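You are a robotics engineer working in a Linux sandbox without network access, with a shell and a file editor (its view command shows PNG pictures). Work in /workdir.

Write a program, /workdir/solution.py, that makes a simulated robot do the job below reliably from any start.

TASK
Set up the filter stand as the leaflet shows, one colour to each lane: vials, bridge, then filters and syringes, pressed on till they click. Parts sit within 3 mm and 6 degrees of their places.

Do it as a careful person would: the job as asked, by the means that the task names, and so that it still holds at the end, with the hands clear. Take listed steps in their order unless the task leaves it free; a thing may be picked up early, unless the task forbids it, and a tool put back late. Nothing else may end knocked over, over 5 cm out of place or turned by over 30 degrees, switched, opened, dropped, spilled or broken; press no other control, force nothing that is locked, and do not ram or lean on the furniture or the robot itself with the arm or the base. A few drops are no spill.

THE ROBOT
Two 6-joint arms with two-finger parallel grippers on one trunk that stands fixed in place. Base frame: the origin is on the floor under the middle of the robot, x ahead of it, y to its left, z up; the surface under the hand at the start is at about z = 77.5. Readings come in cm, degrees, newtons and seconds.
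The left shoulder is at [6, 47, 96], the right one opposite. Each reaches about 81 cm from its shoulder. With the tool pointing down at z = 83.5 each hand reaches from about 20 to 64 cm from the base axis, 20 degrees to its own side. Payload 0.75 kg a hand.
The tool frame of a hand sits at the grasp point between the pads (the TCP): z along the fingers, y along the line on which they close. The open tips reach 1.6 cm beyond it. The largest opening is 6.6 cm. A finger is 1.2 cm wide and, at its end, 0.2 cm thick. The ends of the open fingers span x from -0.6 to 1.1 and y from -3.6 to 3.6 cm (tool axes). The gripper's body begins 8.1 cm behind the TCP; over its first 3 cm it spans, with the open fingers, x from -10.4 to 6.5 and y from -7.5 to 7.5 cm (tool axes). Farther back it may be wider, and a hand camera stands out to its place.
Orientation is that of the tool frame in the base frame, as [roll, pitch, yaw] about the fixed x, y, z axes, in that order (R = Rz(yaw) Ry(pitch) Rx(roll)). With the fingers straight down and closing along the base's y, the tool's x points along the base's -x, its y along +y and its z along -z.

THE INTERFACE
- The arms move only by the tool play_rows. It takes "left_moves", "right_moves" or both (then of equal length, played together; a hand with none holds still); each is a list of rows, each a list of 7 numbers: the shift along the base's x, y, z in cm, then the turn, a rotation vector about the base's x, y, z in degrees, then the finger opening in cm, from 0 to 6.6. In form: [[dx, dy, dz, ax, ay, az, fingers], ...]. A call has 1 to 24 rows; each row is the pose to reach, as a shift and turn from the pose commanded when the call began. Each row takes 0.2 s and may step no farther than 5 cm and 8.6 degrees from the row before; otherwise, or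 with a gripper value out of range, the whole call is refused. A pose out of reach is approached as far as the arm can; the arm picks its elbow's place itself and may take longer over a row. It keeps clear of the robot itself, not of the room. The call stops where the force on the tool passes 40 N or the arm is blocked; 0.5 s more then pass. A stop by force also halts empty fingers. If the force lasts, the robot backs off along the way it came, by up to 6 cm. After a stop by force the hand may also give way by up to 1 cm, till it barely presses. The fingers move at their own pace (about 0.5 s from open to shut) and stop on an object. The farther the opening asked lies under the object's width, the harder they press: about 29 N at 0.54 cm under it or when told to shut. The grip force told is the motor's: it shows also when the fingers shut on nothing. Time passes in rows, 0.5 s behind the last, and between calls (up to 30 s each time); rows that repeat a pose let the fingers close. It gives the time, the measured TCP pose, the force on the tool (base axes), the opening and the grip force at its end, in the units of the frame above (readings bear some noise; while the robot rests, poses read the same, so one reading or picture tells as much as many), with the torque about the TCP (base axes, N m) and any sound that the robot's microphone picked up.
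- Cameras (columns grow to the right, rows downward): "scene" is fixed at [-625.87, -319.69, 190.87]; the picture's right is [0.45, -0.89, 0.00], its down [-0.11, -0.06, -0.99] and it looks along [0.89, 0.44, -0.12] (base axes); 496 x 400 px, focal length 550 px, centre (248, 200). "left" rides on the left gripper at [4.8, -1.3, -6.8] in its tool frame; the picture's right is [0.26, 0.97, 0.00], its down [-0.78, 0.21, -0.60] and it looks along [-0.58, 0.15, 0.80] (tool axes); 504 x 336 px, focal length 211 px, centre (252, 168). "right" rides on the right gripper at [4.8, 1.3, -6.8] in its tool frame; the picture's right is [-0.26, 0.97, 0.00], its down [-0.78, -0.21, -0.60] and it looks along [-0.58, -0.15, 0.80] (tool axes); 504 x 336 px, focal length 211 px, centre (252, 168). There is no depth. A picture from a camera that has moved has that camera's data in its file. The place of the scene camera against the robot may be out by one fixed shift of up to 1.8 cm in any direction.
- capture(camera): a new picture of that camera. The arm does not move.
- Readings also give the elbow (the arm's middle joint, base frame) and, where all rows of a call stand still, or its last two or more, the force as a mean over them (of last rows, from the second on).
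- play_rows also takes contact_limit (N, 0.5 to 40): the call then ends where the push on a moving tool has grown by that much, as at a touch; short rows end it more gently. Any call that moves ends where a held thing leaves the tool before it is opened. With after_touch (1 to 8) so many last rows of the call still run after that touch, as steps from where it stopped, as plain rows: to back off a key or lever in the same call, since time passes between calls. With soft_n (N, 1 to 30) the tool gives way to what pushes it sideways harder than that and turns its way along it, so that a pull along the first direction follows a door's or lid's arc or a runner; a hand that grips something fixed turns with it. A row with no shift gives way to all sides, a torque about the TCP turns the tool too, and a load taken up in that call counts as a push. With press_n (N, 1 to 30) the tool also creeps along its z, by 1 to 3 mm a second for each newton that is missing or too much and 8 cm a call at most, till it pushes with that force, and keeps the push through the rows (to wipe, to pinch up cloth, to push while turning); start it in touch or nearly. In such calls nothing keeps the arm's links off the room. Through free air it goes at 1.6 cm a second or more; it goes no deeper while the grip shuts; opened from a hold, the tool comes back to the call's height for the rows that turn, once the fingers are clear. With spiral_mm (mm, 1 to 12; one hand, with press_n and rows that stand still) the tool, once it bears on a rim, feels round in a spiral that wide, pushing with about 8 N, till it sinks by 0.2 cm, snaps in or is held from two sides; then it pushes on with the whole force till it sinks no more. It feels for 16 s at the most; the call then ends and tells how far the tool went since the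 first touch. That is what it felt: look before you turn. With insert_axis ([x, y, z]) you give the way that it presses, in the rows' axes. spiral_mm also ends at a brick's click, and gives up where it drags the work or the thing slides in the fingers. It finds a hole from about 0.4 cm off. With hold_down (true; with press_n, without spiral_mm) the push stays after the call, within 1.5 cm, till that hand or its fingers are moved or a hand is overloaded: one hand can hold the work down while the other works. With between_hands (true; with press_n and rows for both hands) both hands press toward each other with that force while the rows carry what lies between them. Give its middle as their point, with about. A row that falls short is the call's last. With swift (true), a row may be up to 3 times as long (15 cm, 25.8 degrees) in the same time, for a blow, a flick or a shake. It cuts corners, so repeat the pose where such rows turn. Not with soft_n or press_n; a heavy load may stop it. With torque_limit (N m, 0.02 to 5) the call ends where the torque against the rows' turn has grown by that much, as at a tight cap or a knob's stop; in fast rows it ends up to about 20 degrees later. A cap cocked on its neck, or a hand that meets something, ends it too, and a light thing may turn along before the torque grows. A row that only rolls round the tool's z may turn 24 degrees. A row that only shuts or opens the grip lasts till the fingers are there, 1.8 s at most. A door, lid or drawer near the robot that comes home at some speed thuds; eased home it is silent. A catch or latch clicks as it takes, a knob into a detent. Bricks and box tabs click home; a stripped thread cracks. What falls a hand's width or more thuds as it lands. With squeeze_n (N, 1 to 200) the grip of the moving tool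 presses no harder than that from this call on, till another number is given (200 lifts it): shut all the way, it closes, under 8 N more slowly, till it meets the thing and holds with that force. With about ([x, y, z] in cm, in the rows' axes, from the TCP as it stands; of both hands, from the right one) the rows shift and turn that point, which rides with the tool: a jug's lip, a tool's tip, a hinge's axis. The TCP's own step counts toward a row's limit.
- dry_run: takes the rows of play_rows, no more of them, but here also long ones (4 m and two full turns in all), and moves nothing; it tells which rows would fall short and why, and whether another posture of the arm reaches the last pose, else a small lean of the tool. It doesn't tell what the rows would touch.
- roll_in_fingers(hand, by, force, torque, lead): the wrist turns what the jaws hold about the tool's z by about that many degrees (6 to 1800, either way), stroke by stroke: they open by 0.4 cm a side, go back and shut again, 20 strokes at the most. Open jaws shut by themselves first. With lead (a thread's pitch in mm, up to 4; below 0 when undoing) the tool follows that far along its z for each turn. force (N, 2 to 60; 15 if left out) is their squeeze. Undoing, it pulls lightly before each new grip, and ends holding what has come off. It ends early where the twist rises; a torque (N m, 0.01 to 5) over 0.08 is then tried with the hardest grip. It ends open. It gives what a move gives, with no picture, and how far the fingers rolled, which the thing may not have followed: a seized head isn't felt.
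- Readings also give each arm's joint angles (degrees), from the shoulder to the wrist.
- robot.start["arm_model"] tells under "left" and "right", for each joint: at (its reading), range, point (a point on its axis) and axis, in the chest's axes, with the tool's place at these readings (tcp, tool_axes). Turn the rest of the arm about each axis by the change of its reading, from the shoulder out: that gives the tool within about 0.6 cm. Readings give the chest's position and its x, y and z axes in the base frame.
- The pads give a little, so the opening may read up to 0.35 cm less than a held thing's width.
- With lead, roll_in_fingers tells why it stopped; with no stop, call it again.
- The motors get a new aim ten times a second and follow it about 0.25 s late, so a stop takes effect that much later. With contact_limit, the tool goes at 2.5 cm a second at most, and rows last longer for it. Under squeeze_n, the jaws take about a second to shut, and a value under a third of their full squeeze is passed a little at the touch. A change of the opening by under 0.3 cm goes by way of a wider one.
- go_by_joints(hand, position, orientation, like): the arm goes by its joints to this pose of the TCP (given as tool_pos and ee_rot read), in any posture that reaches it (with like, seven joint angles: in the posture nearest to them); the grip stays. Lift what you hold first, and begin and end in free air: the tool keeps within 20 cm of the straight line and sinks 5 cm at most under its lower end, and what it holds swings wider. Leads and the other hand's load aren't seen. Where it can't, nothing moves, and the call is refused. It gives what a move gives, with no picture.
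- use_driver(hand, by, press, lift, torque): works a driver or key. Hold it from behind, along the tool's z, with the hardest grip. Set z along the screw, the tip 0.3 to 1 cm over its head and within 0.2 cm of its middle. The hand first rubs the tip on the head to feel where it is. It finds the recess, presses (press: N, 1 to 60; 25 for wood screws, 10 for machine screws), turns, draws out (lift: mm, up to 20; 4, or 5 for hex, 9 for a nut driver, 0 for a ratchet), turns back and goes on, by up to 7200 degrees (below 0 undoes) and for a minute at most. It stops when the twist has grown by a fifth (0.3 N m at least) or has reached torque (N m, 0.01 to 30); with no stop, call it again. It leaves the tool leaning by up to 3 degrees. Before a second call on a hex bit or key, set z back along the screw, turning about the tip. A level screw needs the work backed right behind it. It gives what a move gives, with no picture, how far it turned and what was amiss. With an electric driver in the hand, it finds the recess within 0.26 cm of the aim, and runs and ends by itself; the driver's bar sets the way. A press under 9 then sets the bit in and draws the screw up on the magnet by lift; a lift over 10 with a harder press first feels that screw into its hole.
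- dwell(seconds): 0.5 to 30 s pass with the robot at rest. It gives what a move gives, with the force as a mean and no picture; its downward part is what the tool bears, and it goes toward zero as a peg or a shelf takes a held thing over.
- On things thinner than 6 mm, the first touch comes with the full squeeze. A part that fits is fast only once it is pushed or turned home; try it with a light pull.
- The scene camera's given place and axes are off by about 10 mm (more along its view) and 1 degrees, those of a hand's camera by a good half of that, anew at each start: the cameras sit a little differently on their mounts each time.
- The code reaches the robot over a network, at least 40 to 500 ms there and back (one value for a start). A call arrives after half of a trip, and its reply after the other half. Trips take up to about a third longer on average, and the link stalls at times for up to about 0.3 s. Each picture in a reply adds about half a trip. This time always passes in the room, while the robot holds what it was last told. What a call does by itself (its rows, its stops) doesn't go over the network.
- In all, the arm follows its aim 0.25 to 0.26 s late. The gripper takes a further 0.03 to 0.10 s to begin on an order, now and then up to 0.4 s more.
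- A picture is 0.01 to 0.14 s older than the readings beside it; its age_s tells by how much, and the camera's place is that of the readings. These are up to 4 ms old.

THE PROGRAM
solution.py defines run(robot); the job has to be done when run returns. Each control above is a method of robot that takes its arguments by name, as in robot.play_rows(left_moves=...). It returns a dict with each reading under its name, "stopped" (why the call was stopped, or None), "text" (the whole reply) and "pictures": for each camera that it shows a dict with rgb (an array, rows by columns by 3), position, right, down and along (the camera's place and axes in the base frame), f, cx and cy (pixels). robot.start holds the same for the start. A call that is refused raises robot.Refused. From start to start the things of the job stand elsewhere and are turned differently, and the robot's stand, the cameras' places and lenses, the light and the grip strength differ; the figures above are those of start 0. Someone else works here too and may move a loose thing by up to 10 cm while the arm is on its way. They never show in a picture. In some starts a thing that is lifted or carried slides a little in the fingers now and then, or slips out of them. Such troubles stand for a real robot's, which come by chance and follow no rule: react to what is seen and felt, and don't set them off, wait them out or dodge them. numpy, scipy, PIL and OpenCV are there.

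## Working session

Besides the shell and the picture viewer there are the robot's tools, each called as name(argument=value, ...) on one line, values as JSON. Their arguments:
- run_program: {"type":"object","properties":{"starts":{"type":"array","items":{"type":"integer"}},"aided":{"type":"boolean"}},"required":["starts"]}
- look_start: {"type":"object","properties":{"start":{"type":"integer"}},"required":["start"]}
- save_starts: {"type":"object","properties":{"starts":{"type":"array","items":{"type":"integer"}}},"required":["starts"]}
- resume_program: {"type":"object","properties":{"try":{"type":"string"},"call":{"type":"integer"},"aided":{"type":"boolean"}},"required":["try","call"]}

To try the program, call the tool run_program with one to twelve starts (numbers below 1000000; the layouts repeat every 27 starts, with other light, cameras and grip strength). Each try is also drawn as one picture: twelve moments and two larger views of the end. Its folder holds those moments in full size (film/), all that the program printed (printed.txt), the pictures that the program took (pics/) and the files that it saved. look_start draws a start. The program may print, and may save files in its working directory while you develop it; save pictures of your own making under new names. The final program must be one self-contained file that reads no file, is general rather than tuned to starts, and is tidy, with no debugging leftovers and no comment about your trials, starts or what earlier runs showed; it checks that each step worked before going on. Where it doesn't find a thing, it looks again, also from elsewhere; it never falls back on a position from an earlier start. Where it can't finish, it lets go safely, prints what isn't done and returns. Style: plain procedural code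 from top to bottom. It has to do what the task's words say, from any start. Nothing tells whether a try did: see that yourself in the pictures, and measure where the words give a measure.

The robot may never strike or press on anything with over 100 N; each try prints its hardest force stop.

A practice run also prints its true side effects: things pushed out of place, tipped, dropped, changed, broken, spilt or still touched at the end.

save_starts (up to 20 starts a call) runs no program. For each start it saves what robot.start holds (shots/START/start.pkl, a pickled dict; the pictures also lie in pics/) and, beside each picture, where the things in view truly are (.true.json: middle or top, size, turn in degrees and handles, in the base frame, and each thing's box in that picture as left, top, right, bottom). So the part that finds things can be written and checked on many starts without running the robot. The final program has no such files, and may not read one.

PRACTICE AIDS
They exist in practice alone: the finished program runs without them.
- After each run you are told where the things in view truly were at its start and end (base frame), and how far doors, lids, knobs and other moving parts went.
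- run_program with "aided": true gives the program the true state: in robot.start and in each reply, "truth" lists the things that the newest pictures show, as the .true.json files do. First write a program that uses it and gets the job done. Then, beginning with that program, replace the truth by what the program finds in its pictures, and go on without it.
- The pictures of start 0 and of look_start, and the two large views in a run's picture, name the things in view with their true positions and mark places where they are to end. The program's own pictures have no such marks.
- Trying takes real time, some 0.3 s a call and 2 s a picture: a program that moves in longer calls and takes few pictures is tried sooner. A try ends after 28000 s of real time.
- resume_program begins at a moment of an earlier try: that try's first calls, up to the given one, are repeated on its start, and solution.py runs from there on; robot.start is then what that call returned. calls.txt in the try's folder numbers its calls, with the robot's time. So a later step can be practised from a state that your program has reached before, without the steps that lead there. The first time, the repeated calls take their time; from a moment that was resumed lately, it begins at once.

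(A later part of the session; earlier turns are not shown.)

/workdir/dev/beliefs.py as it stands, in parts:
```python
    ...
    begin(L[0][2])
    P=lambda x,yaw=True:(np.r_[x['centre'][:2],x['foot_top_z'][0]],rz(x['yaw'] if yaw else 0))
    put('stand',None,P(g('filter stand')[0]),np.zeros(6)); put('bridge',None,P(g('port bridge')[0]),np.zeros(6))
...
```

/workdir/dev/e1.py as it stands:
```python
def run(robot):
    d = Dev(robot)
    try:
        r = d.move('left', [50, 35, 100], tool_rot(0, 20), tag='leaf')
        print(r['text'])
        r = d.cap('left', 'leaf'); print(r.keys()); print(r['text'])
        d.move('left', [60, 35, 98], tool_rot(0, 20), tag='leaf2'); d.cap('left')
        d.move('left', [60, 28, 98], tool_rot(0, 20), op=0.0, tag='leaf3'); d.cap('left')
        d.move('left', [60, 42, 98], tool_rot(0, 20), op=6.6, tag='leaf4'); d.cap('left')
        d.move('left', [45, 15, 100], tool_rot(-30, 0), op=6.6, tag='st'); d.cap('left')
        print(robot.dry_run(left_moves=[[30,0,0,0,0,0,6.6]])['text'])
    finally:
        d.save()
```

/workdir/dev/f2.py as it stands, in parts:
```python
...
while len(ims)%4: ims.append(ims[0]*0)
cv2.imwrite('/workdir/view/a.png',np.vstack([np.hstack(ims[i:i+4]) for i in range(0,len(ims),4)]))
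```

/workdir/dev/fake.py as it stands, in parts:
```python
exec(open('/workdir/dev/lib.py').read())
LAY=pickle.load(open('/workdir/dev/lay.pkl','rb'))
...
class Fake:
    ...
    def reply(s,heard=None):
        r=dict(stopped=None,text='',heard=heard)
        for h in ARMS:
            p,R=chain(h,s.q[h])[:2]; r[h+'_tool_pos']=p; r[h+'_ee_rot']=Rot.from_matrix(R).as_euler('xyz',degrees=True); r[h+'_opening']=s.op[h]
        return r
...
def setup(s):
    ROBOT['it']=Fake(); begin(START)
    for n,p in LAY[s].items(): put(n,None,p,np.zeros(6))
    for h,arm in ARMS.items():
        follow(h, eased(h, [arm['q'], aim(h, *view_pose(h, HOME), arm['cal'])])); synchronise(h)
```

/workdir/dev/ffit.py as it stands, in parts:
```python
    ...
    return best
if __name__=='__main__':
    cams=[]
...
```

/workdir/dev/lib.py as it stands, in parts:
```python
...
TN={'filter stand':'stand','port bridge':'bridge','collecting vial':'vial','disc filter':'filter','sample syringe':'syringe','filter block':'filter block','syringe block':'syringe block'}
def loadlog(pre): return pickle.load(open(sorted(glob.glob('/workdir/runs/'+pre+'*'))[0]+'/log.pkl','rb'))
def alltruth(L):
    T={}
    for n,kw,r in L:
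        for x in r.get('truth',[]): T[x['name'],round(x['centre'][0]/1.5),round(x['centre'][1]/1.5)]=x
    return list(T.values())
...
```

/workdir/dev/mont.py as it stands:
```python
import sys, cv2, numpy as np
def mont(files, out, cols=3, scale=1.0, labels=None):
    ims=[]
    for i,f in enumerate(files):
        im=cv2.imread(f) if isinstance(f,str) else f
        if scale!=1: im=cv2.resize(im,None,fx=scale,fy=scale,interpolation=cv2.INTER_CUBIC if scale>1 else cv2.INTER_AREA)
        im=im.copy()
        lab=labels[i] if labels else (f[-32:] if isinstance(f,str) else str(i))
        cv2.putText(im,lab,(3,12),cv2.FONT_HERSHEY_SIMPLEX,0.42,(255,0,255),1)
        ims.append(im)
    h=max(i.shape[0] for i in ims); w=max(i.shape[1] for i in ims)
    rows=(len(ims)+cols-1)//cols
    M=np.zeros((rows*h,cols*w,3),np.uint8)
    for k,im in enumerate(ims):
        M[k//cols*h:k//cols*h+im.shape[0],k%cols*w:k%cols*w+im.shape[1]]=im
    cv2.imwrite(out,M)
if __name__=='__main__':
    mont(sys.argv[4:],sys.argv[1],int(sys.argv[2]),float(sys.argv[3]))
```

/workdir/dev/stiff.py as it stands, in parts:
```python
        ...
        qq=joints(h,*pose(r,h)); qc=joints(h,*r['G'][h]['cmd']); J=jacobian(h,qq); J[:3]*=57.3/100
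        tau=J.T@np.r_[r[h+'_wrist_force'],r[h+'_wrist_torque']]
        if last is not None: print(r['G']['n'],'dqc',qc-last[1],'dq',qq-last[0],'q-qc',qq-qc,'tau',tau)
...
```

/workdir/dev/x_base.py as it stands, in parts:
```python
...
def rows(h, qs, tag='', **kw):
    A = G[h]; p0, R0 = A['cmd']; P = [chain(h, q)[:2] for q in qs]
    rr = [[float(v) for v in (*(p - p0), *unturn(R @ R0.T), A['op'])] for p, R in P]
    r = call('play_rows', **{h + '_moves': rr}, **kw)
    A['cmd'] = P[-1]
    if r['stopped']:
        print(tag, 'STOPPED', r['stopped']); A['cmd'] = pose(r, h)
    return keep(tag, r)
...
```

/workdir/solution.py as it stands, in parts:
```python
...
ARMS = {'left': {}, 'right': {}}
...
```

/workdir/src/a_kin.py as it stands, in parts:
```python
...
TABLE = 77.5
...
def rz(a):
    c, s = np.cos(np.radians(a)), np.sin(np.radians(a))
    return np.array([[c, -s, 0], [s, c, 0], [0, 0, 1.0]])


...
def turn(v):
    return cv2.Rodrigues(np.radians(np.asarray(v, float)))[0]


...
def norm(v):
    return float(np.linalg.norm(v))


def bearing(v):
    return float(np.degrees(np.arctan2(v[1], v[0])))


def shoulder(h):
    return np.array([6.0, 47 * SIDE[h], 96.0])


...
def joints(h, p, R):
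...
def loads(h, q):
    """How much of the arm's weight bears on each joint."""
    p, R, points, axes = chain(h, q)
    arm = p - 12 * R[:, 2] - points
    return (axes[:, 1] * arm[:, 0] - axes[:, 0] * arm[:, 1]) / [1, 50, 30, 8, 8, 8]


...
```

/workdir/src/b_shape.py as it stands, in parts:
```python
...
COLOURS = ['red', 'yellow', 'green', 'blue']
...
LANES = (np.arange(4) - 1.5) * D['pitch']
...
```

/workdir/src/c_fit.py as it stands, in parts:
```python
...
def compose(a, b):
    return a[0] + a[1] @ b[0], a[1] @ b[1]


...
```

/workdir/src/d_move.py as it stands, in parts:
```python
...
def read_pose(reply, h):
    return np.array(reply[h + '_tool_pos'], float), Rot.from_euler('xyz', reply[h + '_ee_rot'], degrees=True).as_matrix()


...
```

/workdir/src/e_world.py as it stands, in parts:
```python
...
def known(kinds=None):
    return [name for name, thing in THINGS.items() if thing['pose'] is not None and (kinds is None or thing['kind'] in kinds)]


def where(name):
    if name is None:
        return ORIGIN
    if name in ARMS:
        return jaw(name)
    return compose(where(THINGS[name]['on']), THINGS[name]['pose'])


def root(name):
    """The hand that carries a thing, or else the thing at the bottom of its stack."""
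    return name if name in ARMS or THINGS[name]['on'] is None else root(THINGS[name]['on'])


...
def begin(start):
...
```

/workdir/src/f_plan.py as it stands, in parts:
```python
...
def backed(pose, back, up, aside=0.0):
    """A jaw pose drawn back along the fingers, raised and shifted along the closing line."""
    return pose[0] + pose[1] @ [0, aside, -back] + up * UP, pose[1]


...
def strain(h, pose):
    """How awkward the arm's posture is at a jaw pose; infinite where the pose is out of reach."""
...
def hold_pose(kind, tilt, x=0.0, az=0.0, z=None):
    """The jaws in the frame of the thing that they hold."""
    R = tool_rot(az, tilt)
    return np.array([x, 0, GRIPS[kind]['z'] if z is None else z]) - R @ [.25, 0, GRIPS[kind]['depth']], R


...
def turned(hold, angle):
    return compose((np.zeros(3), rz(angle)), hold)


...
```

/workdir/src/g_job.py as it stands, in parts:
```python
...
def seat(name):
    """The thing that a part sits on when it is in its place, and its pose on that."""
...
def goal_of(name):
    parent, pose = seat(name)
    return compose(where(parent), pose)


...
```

```bash
cd /workdir && cat > dev/f4.py <<'E'
exec(open('/workdir/dev/fake.py').read())
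setup(0)
# reach map: for a TCP height and tilt, which distances have a feasible turn
for kind,zb in (('vial',TABLE),('filter',TABLE+1),('filter',TABLE+9.95),('syringe',TABLE+.8),('syringe',TABLE+12.1),('bridge',TABLE+7.1)):
    g=GRIPS[kind]; print(kind,zb-TABLE)
    for tilt in (5,20,28,35,42,50,56,62,70,78):
        row=''
        for d in range(40,82,2):
            pose=(np.r_[shoulder('left')[:2]+rz(-40)[:2,0]*d,zb],rz(-40))
            c=min(max(strain('left',backed(compose(pose,turned(hold_pose(kind,tilt),a)),*b)) for b in((0,.5),(4,g['up']),(0,g['lift']))) for a in (range(-90,91,5) if kind!='bridge' else [0]))
            row+='%3.0f'%c if np.isfinite(c) else '  .'
        print('  %2d'%tilt,row)
print('    ',''.join('%3d'%d for d in range(40,82,2)))
for s in sorted(LAY):
    setup(s); d=lambda p,h:norm((p-shoulder(h))[:2])
    print(s,'vial',['%.0f/%.0f'%(d(where(c+' vial')[0],'left'),d(where(c+' vial')[0],'right')) for c in COLOURS],'lane',['%.0f/%.0f'%(d(goal_of(c+' vial')[0],'left'),d(goal_of(c+' vial')[0],'right')) for c in COLOURS],'fL',['%.0f'%d(where(c+' filter')[0],'left') for c in COLOURS],'sL',['%.0f'%d(where(c+' syringe')[0],'left') for c in COLOURS])
E
python3 dev/f4.py | tr -d "',"
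```

```text
vial 0.0
   5   0  0  0  0  0  0  0  0  0  0  2  .  .  .  .  .  .  .  .  .  .
  20   0  0  0  0  0  0  0  0  0  0  0  0  0  .  .  .  .  .  .  .  .
  28   0  0  0  0  0  0  0  0  0  0  0  0  0  0  1  .  .  .  .  .  .
  35   0  0  0  0  0  0  0  0  0  0  0  0  0  0  0  1  .  .  .  .  .
  42   0  0  0  0  0  0  0  0  0  0  0  0  0  0  0  0  .  .  .  .  .
  50   0  0  0  0  0  0  0  0  0  1  1  1  1  1  1  1  0  .  .  .  .
  56   1  1  1  1  1  1  1  1  1  1  1  1  1  1  1  1  1  .  .  .  .
  62   1  1  1  1  1  1  1  1  1  1  1  1  1  1  1  1  1  .  .  .  .
  70   1  1  1  1  1  1  1  1  1  1  1  1  1  2  2  2  3  .  .  .  .
  78   1  1  1  1  1  1  1  1  1  1  2  2  2  2  3  4  7  .  .  .  .
filter 1.0
   5   0  0  0  0  0  0  0  0  0  0  1  .  .  .  .  .  .  .  .  .  .
  20   0  0  0  0  0  0  0  0  0  0  0  0  0  .  .  .  .  .  .  .  .
  28   0  0  0  0  0  0  0  0  0  0  0  0  0  0  1  .  .  .  .  .  .
  35   0  0  0  0  0  0  0  0  0  0  0  0  0  0  0  1  .  .  .  .  .
  42   0  0  0  0  0  0  0  0  0  0  0  0  0  0  0  0  .  .  .  .  .
  50   0  0  0  0  0  0  0  0  0  1  1  1  1  1  1  1  1  .  .  .  .
  56   1  1  1  1  1  1  1  1  1  1  1  1  1  1  1  1  2  .  .  .  .
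  62   1  1  1  1  1  1  1  1  1  1  1  1  1  1  1  1  2  .  .  .  .
  70   1  1  1  1  1  1  1  1  1  1  1  1  2  2  2  2  5  .  .  .  .
  78   1  1  1  1  1  1  1  1  1  2  2  2  2  2  3  6  .  .  .  .  .
filter 9.950000000000003
   5   0  0  0  0  0  0  0  0  0  2  .  .  .  .  .  .  .  .  .  .  .
  20   0  0  0  0  0  0  0  0  0  0  0  0  2  .  .  .  .  .  .  .  .
  28   0  0  0  0  0  0  0  0  0  0  0  0  0  0  .  .  .  .  .  .  .
  35   0  0  0  0  0  0  0  0  0  0  0  0  0  0  0  4  .  .  .  .  .
  42   0  0  0  0  0  0  0  0  0  0  0  0  0  0  0  0  3  .  .  .  .
  50   0  0  0  0  0  0  0  0  1  1  1  1  1  0  0  0  0  2  .  .  .
  56   1  1  1  1  1  1  1  1  1  1  1  1  1  1  1  1  1  1  3  .  .
  62   1  1  1  1  1  1  1  1  1  1  1  1  1  1  1  1  1  1  2  .  .
  70   1  1  1  1  1  1  1  1  1  1  1  1  1  1  1  1  1  1  2  .  .
  78   1  1  1  1  1  1  1  1  1  1  1  1  1  1  2  2  2  2  4  .  .
syringe 0.7999999999999972
   5   0  0  0  0  0  0  0  0  0  0  5  .  .  .  .  .  .  .  .  .  .
  20   0  0  0  0  0  0  0  0  0  0  0  0  1  .  .  .  .  .  .  .  .
  28   0  0  0  0  0  0  0  0  0  0  0  0  0  0  3  .  .  .  .  .  .
  35   0  0  0  0  0  0  0  0  0  0  0  0  0  0  0  2  .  .  .  .  .
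  42   0  0  0  0  0  0  0  0  0  0  0  0  0  0  0  0  2  .  .  .  .
  50   0  0  0  0  0  0  0  0  0  1  1  1  1  1  1  1  0  .  .  .  .
  56   1  1  1  1  1  1  1  1  1  1  1  1  1  1  1  1  1  .  .  .  .
  62   1  1  1  1  1  1  1  1  1  1  1  1  1  1  1  1  1  3  .  .  .
  70   1  1  1  1  1  1  1  1  1  1  1  1  1  1  1  2  2  4  .  .  .
  78   1  1  1  1  1  1  1  1  1  1  1  2  2  2  2  3  4 10  .  .  .
syringe 12.099999999999994
   5   0  0  0  0  0  0  0  0  4  .  .  .  .  .  .  .  .  .  .  .  .
  20   0  0  0  0  0  0  0  0  0  0  0  .  .  .  .  .  .  .  .  .  .
  28   0  0  0  0  0  0  0  0  0  0  0  0  2  .  .  .  .  .  .  .  .
  35   0  0  0  0  0  0  0  0  0  0  0  0  0  1  .  .  .  .  .  .  .
  42   0  0  0  0  0  0  0  0  0  0  0  0  0  0  0  5  .  .  .  .  .
  50   0  0  0  0  0  0  0  1  1  1  1  0  0  0  0  0  2  .  .  .  .
  56   1  1  1  1  1  1  1  1  1  1  1  1  1  1  1  0  0  3  .  .  .
  62   1  1  1  1  1  1  1  1  1  1  1  1  1  1  1  1  1  1  4  .  .
  70   1  1  1  1  1  1  1  1  1  1  1  1  1  1  1  1  1  1  3  .  .
  78   1  1  1  1  1  1  1  1  1  1  1  1  1  1  1  2  2  2  2  .  .
bridge 7.099999999999994
   5   0  0  0  0  0  0  0  0  0  1  .  .  .  .  .  .  .  .  .  .  .
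  20   0  0  0  0  0  0  0  0  0  0  0  0  1  .  .  .  .  .  .  .  .
  28   1  1  1  1  0  0  0  0  0  0  0  0  0  0  6  .  .  .  .  .  .
  35   .  .  .  .  .  2  2  1  1  0  0  0  0  0  0  3  .  .  .  .  .
  42   .  .  .  .  .  .  .  .  .  .  2  2  1  0  0  0  3  .  .  .  .
  50   .  .  .  .  .  .  .  .  .  .  .  .  .  .  .  2  1  2  .  .  .
  56   .  .  .  .  .  .  .  .  .  .  .  .  .  .  .  .  .  .  .  .  .
  62   .  .  .  .  .  .  .  .  .  .  .  .  .  .  .  .  .  .  .  .  .
  70   .  .  .  .  .  .  .  .  .  .  .  .  .  .  .  .  .  .  .  .  .
  78   .  .  .  .  .  .  .  .  .  .  .  .  .  .  .  .  .  .  .  .  .
      40 42 44 46 48 50 52 54 56 58 60 62 64 66 68 70 72 74 76 78 80
0 vial [22/93 35/81 47/89 26/102] lane [56/77 60/80 64/84 68/88] fL [58 68 53 63] sL [75 72 67 70]
1 vial [81/71 33/92 69/81 53/57] lane [62/71 66/67 69/64 73/61] fL [83 91 80 87] sL [97 94 89 92]
2 vial [52/71 41/96 61/99 65/89] lane [62/74 66/72 71/70 75/69] fL [81 89 78 85] sL [99 94 84 89]
3 vial [42/117 56/97 40/99 64/86] lane [45/89 45/84 46/79 47/74] fL [56 67 51 62] sL [74 71 66 68]
4 vial [58/99 40/73 65/91 64/105] lane [65/67 61/70 57/73 53/76] fL [81 90 76 85] sL [101 96 86 91]
6 vial [56/114 41/69 25/97 36/100] lane [59/91 59/86 60/82 61/77] fL [62 72 57 67] sL [86 81 70 76]
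7 vial [55/94 44/66 37/74 38/87] lane [74/70 69/71 64/71 59/72] fL [82 93 77 87] sL [106 101 91 96]
8 vial [46/64 46/57 51/71 65/78] lane [66/64 70/60 73/57 77/53] fL [93 102 89 97] sL [110 105 95 100]
9 vial [66/95 53/96 27/104 32/114] lane [45/88 47/84 50/79 52/75] fL [58 66 54 62] sL [73 69 62 65]
10 vial [24/104 54/93 49/104 46/119] lane [42/90 43/86 45/81 48/77] fL [61 69 58 65] sL [80 75 66 71]
11 vial [60/71 58/94 42/72 54/70] lane [67/59 71/62 75/65 79/68] fL [84 94 80 89] sL [101 98 93 95]
13 vial [48/69 47/90 57/82 59/99] lane [70/62 66/65 62/68 59/72] fL [84 93 80 88] sL [96 94 91 92]
15 vial [57/80 34/78 29/84 42/66] lane [75/61 72/65 70/70 69/74] fL [83 92 79 88] sL [101 97 88 92]
16 vial [51/99 40/69 42/91 58/84] lane [74/63 70/66 66/68 62/71] fL [90 97 86 93] sL [104 100 90 95]
17 vial [24/86 64/85 34/96 43/110] lane [55/76 52/80 49/84 47/89] fL [61 71 57 66] sL [80 75 65 70]
18 vial [57/87 52/93 37/72 57/98] lane [39/89 42/84 45/80 48/76] fL [59 69 54 64] sL [75 70 60 65]
19 vial [74/77 45/66 43/72 65/82] lane [76/58 72/61 68/64 64/67] fL [91 100 86 95] sL [103 100 96 98]
20 vial [77/65 49/79 58/82 35/75] lane [58/61 62/57 65/53 69/49] fL [88 96 84 92] sL [106 100 90 95]
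21 vial [20/95 64/92 27/90 40/108] lane [43/89 46/84 48/80 52/76] fL [59 67 55 63] sL [74 70 62 66]
22 vial [61/85 36/74 51/86 60/91] lane [74/68 70/65 65/63 61/61] fL [80 88 77 84] sL [96 91 83 87]
24 vial [25/96 33/81 48/117 57/118] lane [62/81 59/85 58/89 56/93] fL [68 74 66 71] sL [87 83 73 78]
25 vial [35/102 39/93 31/77 43/90] lane [66/72 62/74 58/76 53/78] fL [70 81 65 75] sL [94 89 80 85]
26 vial [23/92 45/89 45/98 26/105] lane [68/86 64/84 59/81 54/79] fL [63 71 60 67] sL [77 73 65 69]
```

```bash
cd /workdir && cat > dev/tail.py <<'E'


# ---- dev only
import pickle, time, traceback, copy
np.set_printoptions(precision=2, suppress=True, linewidth=200)
LOG, TRACE = [], []
def say(*a): TRACE.append('%3d %s' % (len(LOG) - 1, ' '.join(str(v) for v in a)))
class Spy:
    def __init__(s, r): s.r = r; s.start = r.start; s.Refused = r.Refused; LOG.append(('start', {}, dict(r.start)))
    def __getattr__(s, name):
        def f(**kw):
            try: r = getattr(s.r, name)(**kw)
            except s.r.Refused as e: say('REFUSED', name, e); raise
            LOG.append((name, kw, dict(r)))
            if name != 'capture': LOG[-1][2]['state'] = {n: where(n) for n in known() if root(n) in ARMS}
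            if r.get('stopped') or r.get('heard') or 'out of reach' in r['text']: say('   !!', name, r.get('stopped'), r.get('heard'), 'REACH' * ('out of reach' in r['text']))
            return r
        return f
def _traced(fname):
    g = globals()[fname]
    def f(*a, **k):
        t = time.process_time(); say(' ' * _traced.d + fname, *[v for v in a if isinstance(v, (str, float, int))]); _traced.d += 1
        try: r = g(*a, **k)
        finally: _traced.d -= 1
        n = len(TRACE)
        if fname in ('look', 'survey'):
            LOG[-1][2]['belief'] = copy.deepcopy(({n: (t['on'], t['pose']) for n, t in THINGS.items()}, {h: {k: v for k, v in a.items() if k != 'picture'} for h, a in ARMS.items()}, COV.astype(np.float32)))
        out = ''.join(sorted(''.join(w[0] for w in n.split()) + ' ' for n in r)) if isinstance(r, set) else '' if fname == 'survey' else [v for v in r if isinstance(v, (str, float, int))] if isinstance(r, tuple) else r
        if TRACE[-1].split()[1] == fname and '->' not in TRACE[-1]: TRACE[-1] += ' -> %s' % (out,)
        else: say(' ' * _traced.d + fname, '->', out)
        return r
    globals()[fname] = f
_traced.d = 0
for _f in 'survey look take fit_part deliver travel press_on set_down let_go plan_carry centre hand_over search relay put'.split():
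    if _f in globals() and _f != 'put': _traced(_f)
_run = run
def run(robot):
    try: _run(Spy(robot))
    except Exception: traceback.print_exc(); TRACE.append(traceback.format_exc())
    finally:
        pickle.dump(LOG, open('log.pkl', 'wb')); open('trace.txt', 'w').write('\n'.join(TRACE) + '\n')
        print('calls', len(LOG), 'cpu %.0f' % time.process_time(), 'heard', [r.get('heard') for n, k, r in LOG if r.get('heard')])
E
cat > mk.sh <<'E'
#!/bin/sh
cd /workdir; cat src/*.py > solution.py; [ "$1" = final ] || cat dev/tail.py >> solution.py; python3 -c "compile(open('solution.py').read(),'s','exec')"
E
chmod +x mk.sh; ./mk.sh; df -h /workdir | tail -1; du -sh runs
```

```text
/dev/vda        252G  2.2G   80G   3% /
430M	runs
```

run_program(starts=[3], aided=true)

```text
start 3: the program ran to its end; ended at 792 s after 487 calls; force stops 0; side effects: none; picture: runs/024_start3/film.png
truly, at the start (base frame, cm): filter stand middle [45.8, 24.5, 82.5], turned -111.0 degrees; port bridge middle [29.1, 36.9, 79.3], turned 105.0 degrees; collecting vial middle [45.0, 63.2, 80.3], turned -80.0 degrees; collecting vial middle [60.3, 33.6, 80.3], turned -176.0 degrees; collecting vial middle [45.7, 43.4, 80.3], turned 140.0 degrees; collecting vial middle [63.3, 17.4, 80.3], turned 72.0 degrees; disc filter middle [34.2, -1.8, 79.9], turned -63.0 degrees; sample syringe middle [50.3, -12.1, 84.4], turned -108.0 degrees; disc filter middle [38.9, -11.0, 79.9], turned -63.0 degrees; sample syringe middle [51.9, -7.2, 84.4], turned -108.0 degrees; disc filter middle [31.9, 2.9, 79.9], turned -63.0 degrees; sample syringe middle [55.1, 2.7, 84.4], turned -108.0 degrees; disc filter middle [36.6, -6.4, 79.9], turned -63.0 degrees; sample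 syringe middle [53.5, -2.2, 84.4], turned -108.0 degrees; filter block middle [35.4, -4.1, 78.5], turned -63.0 degrees; syringe block middle [52.7, -4.7, 79.9], turned -108.0 degrees
truly, at the end (base frame, cm): filter stand middle [45.8, 24.5, 82.5], turned -111.0 degrees; port bridge middle [45.7, 24.4, 86.4], turned -111.0 degrees; collecting vial middle [43.2, 17.5, 81.0], turned -38.0 degrees; disc filter middle [48.4, 31.4, 88.9], turned -72.0 degrees; sample syringe middle [48.4, 31.4, 95.7], turned 178.0 degrees; disc filter middle [46.6, 26.8, 88.9], turned -144.0 degrees; sample syringe middle [46.6, 26.8, 95.7], turned 172.0 degrees; disc filter middle [44.9, 22.1, 88.9], turned 46.0 degrees; sample syringe middle [44.9, 22.1, 95.7], turned 131.0 degrees; disc filter middle [43.1, 17.4, 88.9], turned 6.0 degrees; sample syringe middle [43.1, 17.4, 95.7], turned -29.0 degrees; monitor middle [49.4, -41.6, 95.5], turned -102.0 degrees; filter block middle [35.4, -4.1, 78.5], turned -63.0 degrees
calls 488 cpu 36 heard ['snap', 'snap', 'snap', 'snap', 'snap', 'snap', 'snap', 'snap']
```

View /workdir/runs/024_start3/film.png

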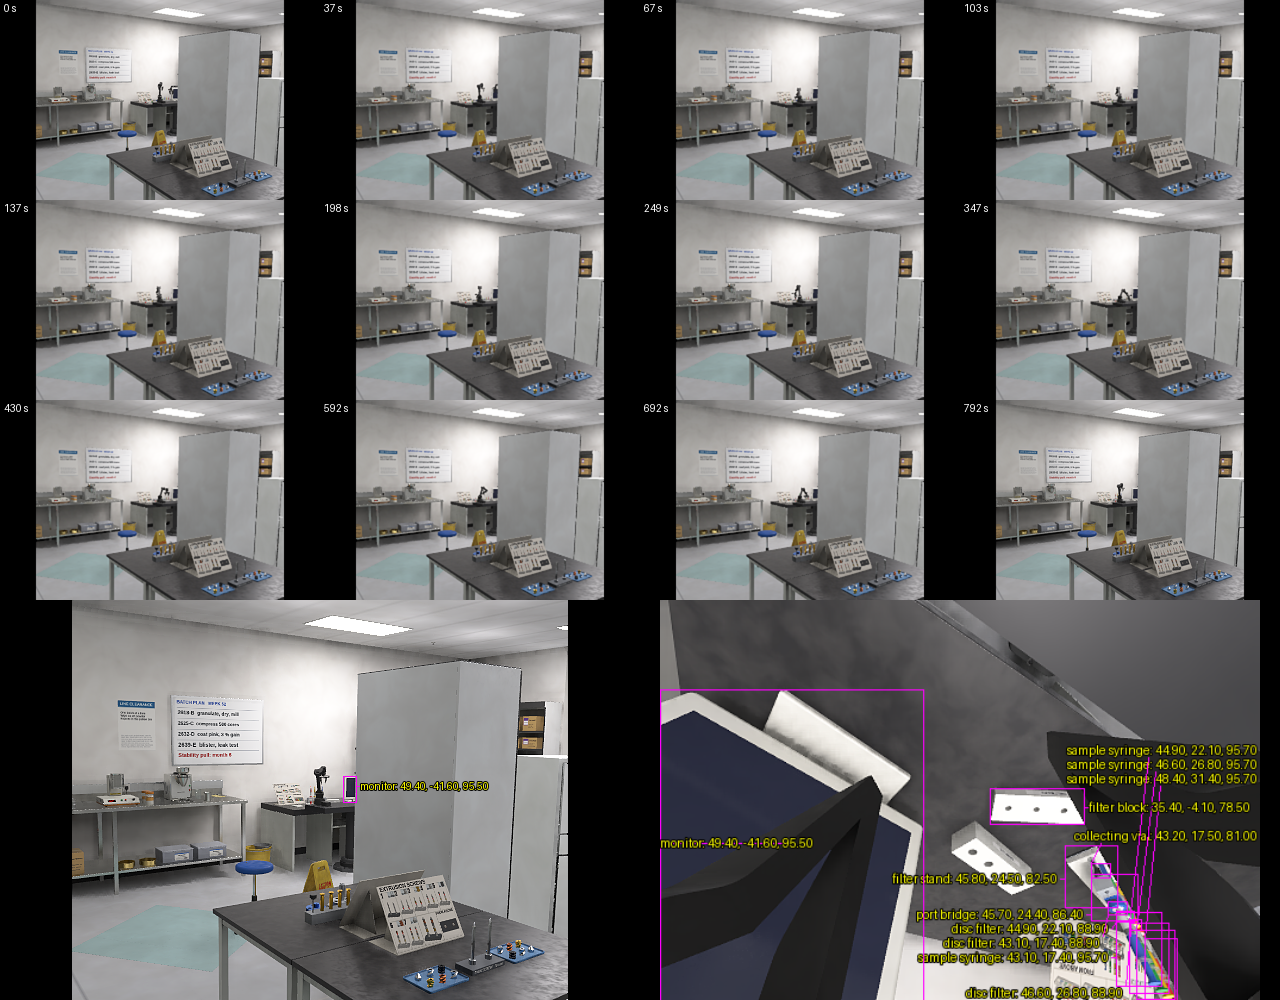

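```bash
cd /workdir && grep -v "travel left -> True\|travel right -> True" runs/024_start3/trace.txt | cut -c1-110 | awk 'NR<60 || NR>190'; ls -la runs/024_start3 | head -20
```

```text
  0 survey -> 
 32 deliver blue vial
 32  plan_carry blue vial -> [np.float64(0.26695240056713015), 'left']
 32  take left blue vial
 33   look left blue vial -> bv 
 35   look left blue vial -> bv 
 37   centre left 0.1 -> True
 40  take -> True
 41  fit_part left blue vial
 43   look left stand -> b bs bv gs s sb 
 45   look left blue vial -> bs bv s sb 
 46   set_down left blue vial
 46    centre left 0.05 -> True
 55   set_down -> False
 57   look left stand -> b bs bv gs s sb 
 59   look left blue vial -> bs bv s sb 
 60   set_down left blue vial
 60    centre left 0.05 -> False
 68   set_down -> True
 68   let_go left blue vial stand -> None
 70   look left blue vial -> bf bs bv gf gs rf s sb 
 71  fit_part -> True
 71 deliver -> True
 71 deliver green vial
 71  plan_carry green vial -> [np.float64(0.5940556086726394), 'left']
 71  take left green vial
 72   look left green vial -> b bv gv s yv 
 74   look left green vial -> b bv gf gv s yv 
 76   centre left 0.1 -> True
 78  take -> True
 79  fit_part left green vial
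 80   look left stand -> b bv gv s sb 
 82   look left green vial -> b gv s sb 
 83   set_down left green vial
 83    centre left 0.05 -> False
 93   set_down -> False
 95   look left stand -> b bv gv s sb 
 97   look left green vial -> b gv s sb 
 99   look left green vial -> b gv s sb 
100   set_down left green vial
100    centre left 0.05 -> False
107   set_down -> True
107   let_go left green vial stand -> None
109   look left green vial -> b bv gf gv s sb 
110  fit_part -> True
110 deliver -> True
110 deliver yellow vial
110  plan_carry yellow vial -> [np.float64(4.956377554224633), 'left']
110  take left yellow vial
112   look left yellow vial -> yv 
114   look left yellow vial -> yv 
116   centre left 0.1 -> True
118  take -> True
119  fit_part left yellow vial
120   look left stand -> b rv s yv 
122   look left yellow vial -> b rv s yv 
123   set_down left yellow vial
123    centre left 0.05 -> False
133   set_down -> False
345    centre left 0.04 -> True
350    centre left 0.04 -> True
352    centre left 0.04 -> True
356    !! play_rows None snap 
356   press_on -> True
356   let_go left red filter bridge -> None
358   look left red filter -> b bs bv gf gs gv rf rv s sb yf ys yv 
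359  fit_part -> True
359 deliver -> True
359 deliver blue syringe
359  plan_carry blue syringe -> [np.float64(7.184682865174403), 'left']
359  take left blue syringe
361   look left blue syringe -> bs gs rs ys 
363   look left blue syringe -> bs gs rs sb ys 
365   centre left 0.1 -> True
368  take -> True
369  fit_part left blue syringe
370   look left stand -> bf bs gf rf yf 
372   look left blue syringe -> bf bs gf s 
374   look left blue syringe -> bf bs gf s 
375   press_on left blue syringe
375    centre left 0.04 -> True
378    centre left 0.04 -> False
385    centre left 0.04 -> True
391    !! play_rows None snap 
391   press_on -> True
391   let_go left blue syringe blue filter -> None
393   look left blue syringe -> bf bs gf s 
394  fit_part -> True
394 deliver -> True
394 deliver green syringe
394  plan_carry green syringe -> [np.float64(4.1713092344646086), 'left']
394  take left green syringe
396   look left green syringe -> gs ys 
398   look left green syringe -> gs sb ys 
400   centre left 0.1 -> True
402  take -> True
403  fit_part left green syringe
406   look left stand -> bf gf rs sb ys 
408   look left green syringe -> bf fb gf rs sb ys 
410   look left stand -> bf gf gs rs sb ys 
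412   look left green syringe -> bf fb gf rs sb ys 
413   press_on left green syringe
413    centre left 0.04 -> True
417    centre left 0.04 -> False
427    !! play_rows None snap 
427   press_on -> True
427   let_go left green syringe green filter -> None
429   look left green syringe -> bf bs fb gf gs rs sb ys 
430  fit_part -> True
430 deliver -> True
430 deliver yellow syringe
430  plan_carry yellow syringe -> [np.float64(3.202143255712662), 'left']
430  take left yellow syringe
433   look left yellow syringe -> rs ys 
435   look left yellow syringe -> rs sb ys 
437   centre left 0.1 -> True
440  take -> True
441  fit_part left yellow syringe
443   look left stand -> gf s sb yf ys 
445   look left yellow syringe -> fb gf rs sb yf ys 
446   press_on left yellow syringe
446    centre left 0.04 -> True
450    centre left 0.04 -> True
453    !! play_rows None snap 
453   press_on -> True
453   let_go left yellow syringe yellow filter -> None
455   look left yellow syringe -> fb gf rs sb yf ys 
456  fit_part -> True
456 deliver -> True
456 deliver red syringe
456  plan_carry red syringe -> [np.float64(7.585801035249281), 'left']
456  take left red syringe
459   look left red syringe -> rs 
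461   look left red syringe -> rs sb 
463   centre left 0.1 -> True
465  take -> True
466  fit_part left red syringe
468   look left stand -> bf gf rf rs yf ys 
470   look left red syringe -> bf fb gf rs sb yf 
472   look left red syringe -> bf fb gf rs sb yf 
473   press_on left red syringe
473    centre left 0.04 -> True
475    centre left 0.04 -> True
482    !! play_rows None snap 
482   press_on -> True
482   let_go left red syringe red filter -> None
484   look left red syringe -> bf fb gf gs rf rs sb yf ys 
485  fit_part -> True
485 deliver -> True
total 61252
drwxr-xr-x  4 agent agent     4096 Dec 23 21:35 .
drwxr-xr-x 35 agent agent     4096 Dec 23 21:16 ..
-rw-r--r--  1 agent agent    10356 Jan  1  1970 calls.txt
drwxr-xr-x  2 agent agent     4096 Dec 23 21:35 film
-rw-r--r--  1 agent agent   999778 Jan  1  1970 film.png
-rw-r--r--  1 agent agent 61598559 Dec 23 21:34 log.pkl
drwxr-xr-x  2 agent agent    12288 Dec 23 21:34 pics
-rw-r--r--  1 agent agent       88 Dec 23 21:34 printed.txt
-rw-r--r--  1 agent agent    62199 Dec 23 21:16 solution.py
-rw-r--r--  1 agent agent    10982 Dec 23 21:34 trace.txt
```

```bash
cd /workdir && cat > dev/an.py <<'E'
exec(open('/workdir/dev/lib.py').read())
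def restore(L,i):
    begin(L[0][2])
    for j in range(i,-1,-1):
        if 'belief' in L[j][2]:
            T,A,C=L[j][2]['belief']
            for n,(on,pose) in T.items(): THINGS[n].update(on=on,pose=pose)
            for h in A: ARMS[h].update(pickle.loads(pickle.dumps(A[h])))
            COV[:]=C; return j
def tr(r,name):
    k=THINGS[name]['kind']; p=r['state'][name][0] if name in r.get('state',{}) else where(name)[0]
    c=[x for x in r.get('truth',[]) if TN.get(x['name'])==k]
    return min(c,key=lambda x:norm(p-np.r_[x['centre'][:2],x['foot_top_z'][0]])) if c else None
if __name__=='__main__' and len(sys.argv)>2 and sys.argv[0].endswith('an.py'):
    L=loadlog(sys.argv[1])
    for span_ in sys.argv[2:]:
      a,b=map(int,span_.split('-')); lastq={}
      for i in range(a,b+1):
        n,kw,r=L[i]; restore(L,i)
        if n=='capture': print(i,'capture'); continue
        h='left' if 'left_moves' in kw or kw.get('hand')=='left' else 'right'
        q=joints(h,*read_pose(r,h)); s='%d %s %2d dq %s F %s op %.2f'%(i,h[0],len(kw.get(h+'_moves',[])),q-lastq.get(h,q),np.round(r[h+'_wrist_force']),r[h+'_opening']); lastq[h]=q
        for name,p in r['state'].items():
            if THINGS[seat(name)[0]]['pose'] is None: continue
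            g=goal_of(name); s+=' | est %s tilt %.1f'%(p[0]-g[0],np.degrees(np.arccos(min(1,p[1][2,2]))))
            x=tr(r,name); st=[y for y in r.get('truth',[]) if y['name']=='filter stand']; st=st or [y for y in alltruth(L[:i]) if y['name']=='filter stand'][-1:]
            if x and st:
                c=THINGS[name]['colour']; gx=np.array(st[0]['centre'][:2])+rz(bearing(where('stand')[1][:,0]))[:2,0]*(LANES[c] if c is not None else 0)
                z0={'vial':.65,'bridge':7.1,'filter':9.95,'syringe':12.08}[THINGS[name]['kind']]+TABLE
                s+=' true %s t%s'%(np.r_[x['centre'][:2]-gx,x['foot_top_z'][0]-z0],x['tilt'])
        print(s.replace('[ ','[').replace('  ',' ').replace('  ',' '),r.get('heard') or '')
E
python3 dev/an.py 024 44-70 81-108
```

```text
44 capture
45 l 9 dq [0. 0. 0. 0. 0. 0.] F [3. -0. 4.] op 2.38 | est [3.68 4.48 6.15] tilt 0.4 true [-0.03 0.11 1.95] t0 
46 capture
47 l 2 dq [0.12 0.06 -0.61 0.05 0.02 0.04] F [-10. 5. -1.] op 2.38 | est [0.01 0.18 2.02] tilt 0.3 true [0.17 -0.09 2.15] t1 
48 l 2 dq [-0.02 -0. -0.6 -0.04 0.2 0.31] F [-11. 5. -2.] op 2.38 | est [0.19 -0.16 2.26] tilt 0.9 true [0.47 -0.19 2.45] t1 
49 l 2 dq [0. -0.02 0.4 -0.11 -0.03 0.09] F [5. -4. 0.] op 2.38 | est [0.45 -0.27 2.52] tilt 1.1 true [0.27 -0.09 2.25] t1 
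50 l 2 dq [-0.02 0.05 -0.51 0.05 0.18 0.13] F [-5. 3. -0.] op 2.38 | est [0.24 -0.13 2.35] tilt 0.8 true [0.47 -0.19 2.45] t1 
51 l 2 dq [0.02 -0.04 0.22 -0.13 -0.08 -0.13] F [2. -1. 1.] op 2.38 | est [0.45 -0.24 2.54] tilt 1.0 true [0.37 -0.09 2.35] t1 
52 l 9 dq [-0.22 1.07 0.8 0.87 -1.49 -1.09] F [-1. 3. 17.] op 2.38 | est [0.37 -0.16 2.45] tilt 1.0 true [0.37 -0.09 1.15] t2 
53 l 3 dq [-0.05 0.07 -0.02 0.18 0.09 -0.12] F [-2. 2. 17.] op 2.38 | est [0.33 -0.15 1.26] tilt 0.9 true [0.37 -0.09 1.15] t2 
54 l 3 dq [0.12 0.06 0.05 0.1 -0.02 0.35] F [-14. 8. 21.] op 2.38 | est [0.31 -0.17 1.25] tilt 0.9 true [0.27 -0.19 1.05] t4 
55 l 3 dq [0.09 0.15 -0.08 0.02 0.13 -0.13] F [-13. 8. 21.] op 2.38 | est [0.2 -0.26 1.2 ] tilt 0.6 true [0.17 -0.19 0.95] t6 
56 l 4 dq [-0.07 -0.97 -0.81 -1.17 1.96 1.38] F [-0. -0. -7.] op 2.38 | est [0.11 -0.32 1.13] tilt 0.6 true [0.17 0.11 2.05] t7 
57 l 5 dq [-6.08 -0.05 -7.57 -2.23 9.38 -0.55] F [-2. -0. -7.] op 2.38 | est [0.11 0.04 2.24] tilt 0.3 true [3.77 4.41 5.75] t7 
58 capture
59 l 9 dq [4.15 2.7 5.93 6.94 -5.74 -2.41] F [3. -0. 5.] op 2.38 | est [4.06 4.66 5.99] tilt 6.5 true [0.17 0.11 1.95] t1 
60 capture
61 l 2 dq [0.28 0.04 -0.3 0.15 0.09 0.11] F [-6. 4. -1.] op 2.38 | est [0.18 0.18 2. ] tilt 0.7 true [0.07 -0.19 2.05] t1 
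62 l 2 dq [-0.23 0.01 -0.32 0. -0.03 0. ] F [-10. 4. -2.] op 2.38 | est [0.1 -0.23 2.16] tilt 0.6 true [0.37 -0.19 2.15] t1 
63 l 2 dq [0.01 0.06 0.43 0.01 -0.1 -0.14] F [8. -2. 1.] op 2.38 | est [0.4 -0.15 2.27] tilt 0.9 true [0.17 -0.09 1.95] t1 
64 l 2 dq [0.04 -0.07 -0.29 0.04 -0.05 0.01] F [-10. 5. -1.] op 2.38 | est [0.19 -0.07 2.05] tilt 0.6 true [0.37 -0.19 2.15] t1 
65 l 2 dq [-0. -0.03 0.08 0.01 -0.04 -0.03] F [3. -2. 0.] op 2.38 | est [0.37 -0.19 2.22] tilt 1.0 true [0.37 -0.19 2.05] t1 
66 l 2 dq [-0.04 -0. 0.57 -0.03 -0.07 -0.06] F [1. -2. 0.] op 2.38 | est [0.35 -0.18 2.21] tilt 1.0 true [0.07 0.01 1.85] t1 
67 l 8 dq [-0.13 1.98 0.35 0.6 -1.31 -1.42] F [-3. -1. 4.] op 2.38 | est [0.09 -0.01 1.98] tilt 0.6 true [-0.03 0.01 0.15] t0 
68 l 3 dq [0.01 0.01 0.11 0.04 -0.13 -0.15] F [-5. 2. 6.] op 2.38 | est [-0.03 0.02 0.2 ] tilt 0.1 true [-0.03 0.01 0.05] t0 
69 l 4 dq [-0. 0.08 -0.13 -0.05 0.09 -0.03] F [-12. 5. 1.] op 3.68 | est [-0.04 0.02 0.14] tilt 0.1 true [-0.03 0.01 0.05] t0 
70 l 7 dq [-2.95 -2.83 -4.79 -1.92 7.74 2.71] F [-1. 0. -7.] op 3.68 
81 capture
82 l 7 dq [0. 0. 0. 0. 0. 0.] F [2. -2. 5.] op 2.42 | est [-0.01 -0.06 6.13] tilt 0.4 true [0.09 -0.06 2.05] t0 
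83 capture
84 l 2 dq [0.05 0.07 -0.67 -0.2 0.16 0.25] F [-10. 5. -1.] op 2.42 | est [0.18 -0.04 2.15] tilt 0.2 true [0.39 -0.16 2.25] t1 
85 l 2 dq [-0.11 -0.05 0.55 0.01 -0.14 -0.04] F [7. -3. 1.] op 2.42 | est [0.37 -0.26 2.38] tilt 0.7 true [0.19 -0.06 2.15] t0 
86 l 2 dq [-0.03 0.06 -0.22 0.01 0.13 -0.18] F [-9. 4. -1.] op 2.42 | est [0.17 -0.07 2.19] tilt 0.4 true [0.29 -0.06 2.15] t1 
87 l 2 dq [-0.01 -0.06 -0.28 -0.01 -0.15 -0.01] F [-9. 4. -2.] op 2.42 | est [0.25 -0.09 2.24] tilt 0.4 true [0.49 -0.16 2.25] t1 
88 l 2 dq [0.11 0.02 0.3 0.07 -0.06 0.01] F [4. -1. 1.] op 2.42 | est [0.48 -0.18 2.39] tilt 0.9 true [0.29 -0.16 2.15] t1 
89 l 2 dq [-0.06 0.02 -0.03 -0.01 0.03 -0.05] F [-5. 1. -0.] op 2.42 | est [0.27 -0.21 2.25] tilt 0.6 true [0.29 -0.06 2.15] t1 
90 l 9 dq [-0.18 0.62 1.37 0.83 -1.95 -0.5 ] F [2. -0. 20.] op 2.42 | est [0.3 -0.17 2.25] tilt 0.6 true [0.09 -0.16 0.95] t6 
91 l 3 dq [0.02 -0.01 0.05 0.01 -0.05 0. ] F [0. 0. 20.] op 2.42 | est [0.09 -0.21 1.12] tilt 0.8 true [0.09 -0.16 0.95] t6 
92 l 3 dq [0.04 0.09 -0.1 0.02 0.14 0.03] F [-12. 6. 20.] op 2.42 | est [0.07 -0.22 1.1 ] tilt 0.8 true [0.09 -0.16 0.95] t7 
93 l 3 dq [0.16 0.19 -0.07 -0.02 0.23 0.03] F [-15. 8. 22.] op 2.44 | est [0.03 -0.25 1.08] tilt 0.7 true [-0.11 -0.26 0.75] t11 
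94 l 5 dq [-0.09 -0.94 -1.13 -0.83 2.03 0.84] F [-1. 0. -8.] op 2.44 | est [-0.13 -0.31 0.97] tilt 0.5 true [0.19 0.04 2.05] t12 
95 l 4 dq [-0.03 -2.59 -2.53 -0.23 4.96 1.3 ] F [-1. -0. -8.] op 2.44 | est [0.1 -0.03 2.27] tilt 0.2 true [0.19 0.04 5.55] t12 
96 capture
97 l 7 dq [-3.14 8.16 -3.87 6.87 3.79 -4.76] F [3. -1. 4.] op 2.38 | est [0.82 0.35 5.93] tilt 10.5 true [0.09 0.04 1.85] t1 
98 capture
99 l 2 dq [-0.27 0.51 -0.86 0.44 0.99 -0.24] F [-15. 6. 2.] op 2.38 | est [0.19 0.17 1.93] tilt 1.2 true [0.09 0.14 1.95] t1 
100 capture
101 l 2 dq [0.28 -0. -0.5 0.15 -0. -0.09] F [-12. 5. -2.] op 2.38 | est [0.21 0.2 2.02] tilt 0.5 true [0.29 -0.26 2.15] t1 
102 l 2 dq [-0.12 -0.01 0.36 -0.06 -0.1 0.03] F [9. -5. 2.] op 2.38 | est [0.24 -0.31 2.24] tilt 0.8 true [0.19 -0.06 2.05] t1 
103 l 2 dq [-0.19 -0.01 -0.42 0.13 -0.04 -0. ] F [-13. 5. -1.] op 2.38 | est [0.14 -0.14 2.1 ] tilt 0.6 true [0.39 -0.06 2.15] t1 
104 l 2 dq [0.09 -0.01 0.53 0.02 -0.19 -0.03] F [3. 0. -0.] op 2.38 | est [0.45 -0.16 2.27] tilt 1.0 true [0.19 -0.06 1.95] t1 
105 l 2 dq [-0.12 0.05 -0.65 0.01 0.52 -0.06] F [-14. 4. -0.] op 2.38 | est [0.2 -0.14 2.06] tilt 0.7 true [0.39 -0.06 2.25] t1 
106 l 2 dq [0.02 -0.06 0.69 -0.01 -0.27 0.03] F [10. -3. 2.] op 2.38 | est [0.4 -0.13 2.32] tilt 0.8 true [0.19 0.04 1.95] t1 
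107 l 8 dq [0.1 1.71 0.86 0.14 -2.3 -0.81] F [-6. 3. 7.] op 2.38 | est [0.13 -0.03 2.08] tilt 0.4 true [-0.01 -0.06 0.05] t0 
108 l 4 dq [-0.04 0.13 -0.09 0.06 0.19 -0.06] F [-4. 1. -1.] op 3.68 | est [0.02 -0.1 0.12] tilt 0.3 true [0.09 -0.06 0.05] t0 
```

```bash
cd /workdir && cat >> dev/an.py <<'E'
def commands(L):
    cmd={h:read_pose(L[0][2],h) for h in ARMS}; out={}
    for i,(n,kw,r) in enumerate(L):
        if n=='go_by_joints': cmd[kw['hand']]=(np.array(kw['position']),Rot.from_euler('xyz',kw['orientation'],degrees=True).as_matrix())
        if n=='play_rows':
            for h in ARMS:
                if h+'_moves' in kw:
                    w=np.array(kw[h+'_moves'][-1]); cmd[h]=(cmd[h][0]+w[:3],turn(w[3:6])@cmd[h][1]); out[i]=(h,joints(h,*cmd[h]),joints(h,*read_pose(r,h)),len(kw[h+'_moves']))
    return out
E
cat > dev/a2.py <<'E'
exec(open('/workdir/dev/an.py').read())
L=loadlog(sys.argv[1]); C=commands(L); K=sorted(C)
import matplotlib; matplotlib.use('Agg'); import matplotlib.pyplot as plt
f,ax=plt.subplots(2,3,figsize=(16,9)); rows=[]
for a,b in zip(K,K[1:]):
    if C[a][0]==C[b][0] and C[b][3]<=3 and abs(C[b][1]-C[a][1]).max()<3:
        rows.append((C[b][1]-C[a][1],C[b][2]-C[a][2],C[b][2]-C[b][1],C[a][2]-C[a][1],loads(C[b][0],C[b][2]),b))
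dc,dq,e,e0,ld,ids=(np.array(v) for v in zip(*rows))
for j in range(3):
    ax[0,j].scatter(dq[:,j],e[:,j],c=ld[:,j] if j else ld[:,1],cmap='jet',s=14); ax[0,j].set_xlabel('dq%d'%j); ax[0,j].set_ylabel('q-cmd after'); ax[0,j].grid()
    ax[1,j].scatter(e0[:,j]-dc[:,j],dq[:,j],c=ld[:,j] if j else ld[:,1],cmap='jet',s=14); ax[1,j].set_xlabel('q_before-cmd'); ax[1,j].set_ylabel('dq'); ax[1,j].grid()
plt.tight_layout(); plt.savefig('/workdir/view/a.png',dpi=90); print(ld.min(0),ld.max(0))
E
python3 dev/a2.py 024
```

```text
Traceback (most recent call last):
  File "/workdir/dev/a2.py", line 3, in <module>
    import matplotlib; matplotlib.use('Agg'); import matplotlib.pyplot as plt
    ^^^^^^^^^^^^^^^^^
ModuleNotFoundError: No module named 'matplotlib'
```

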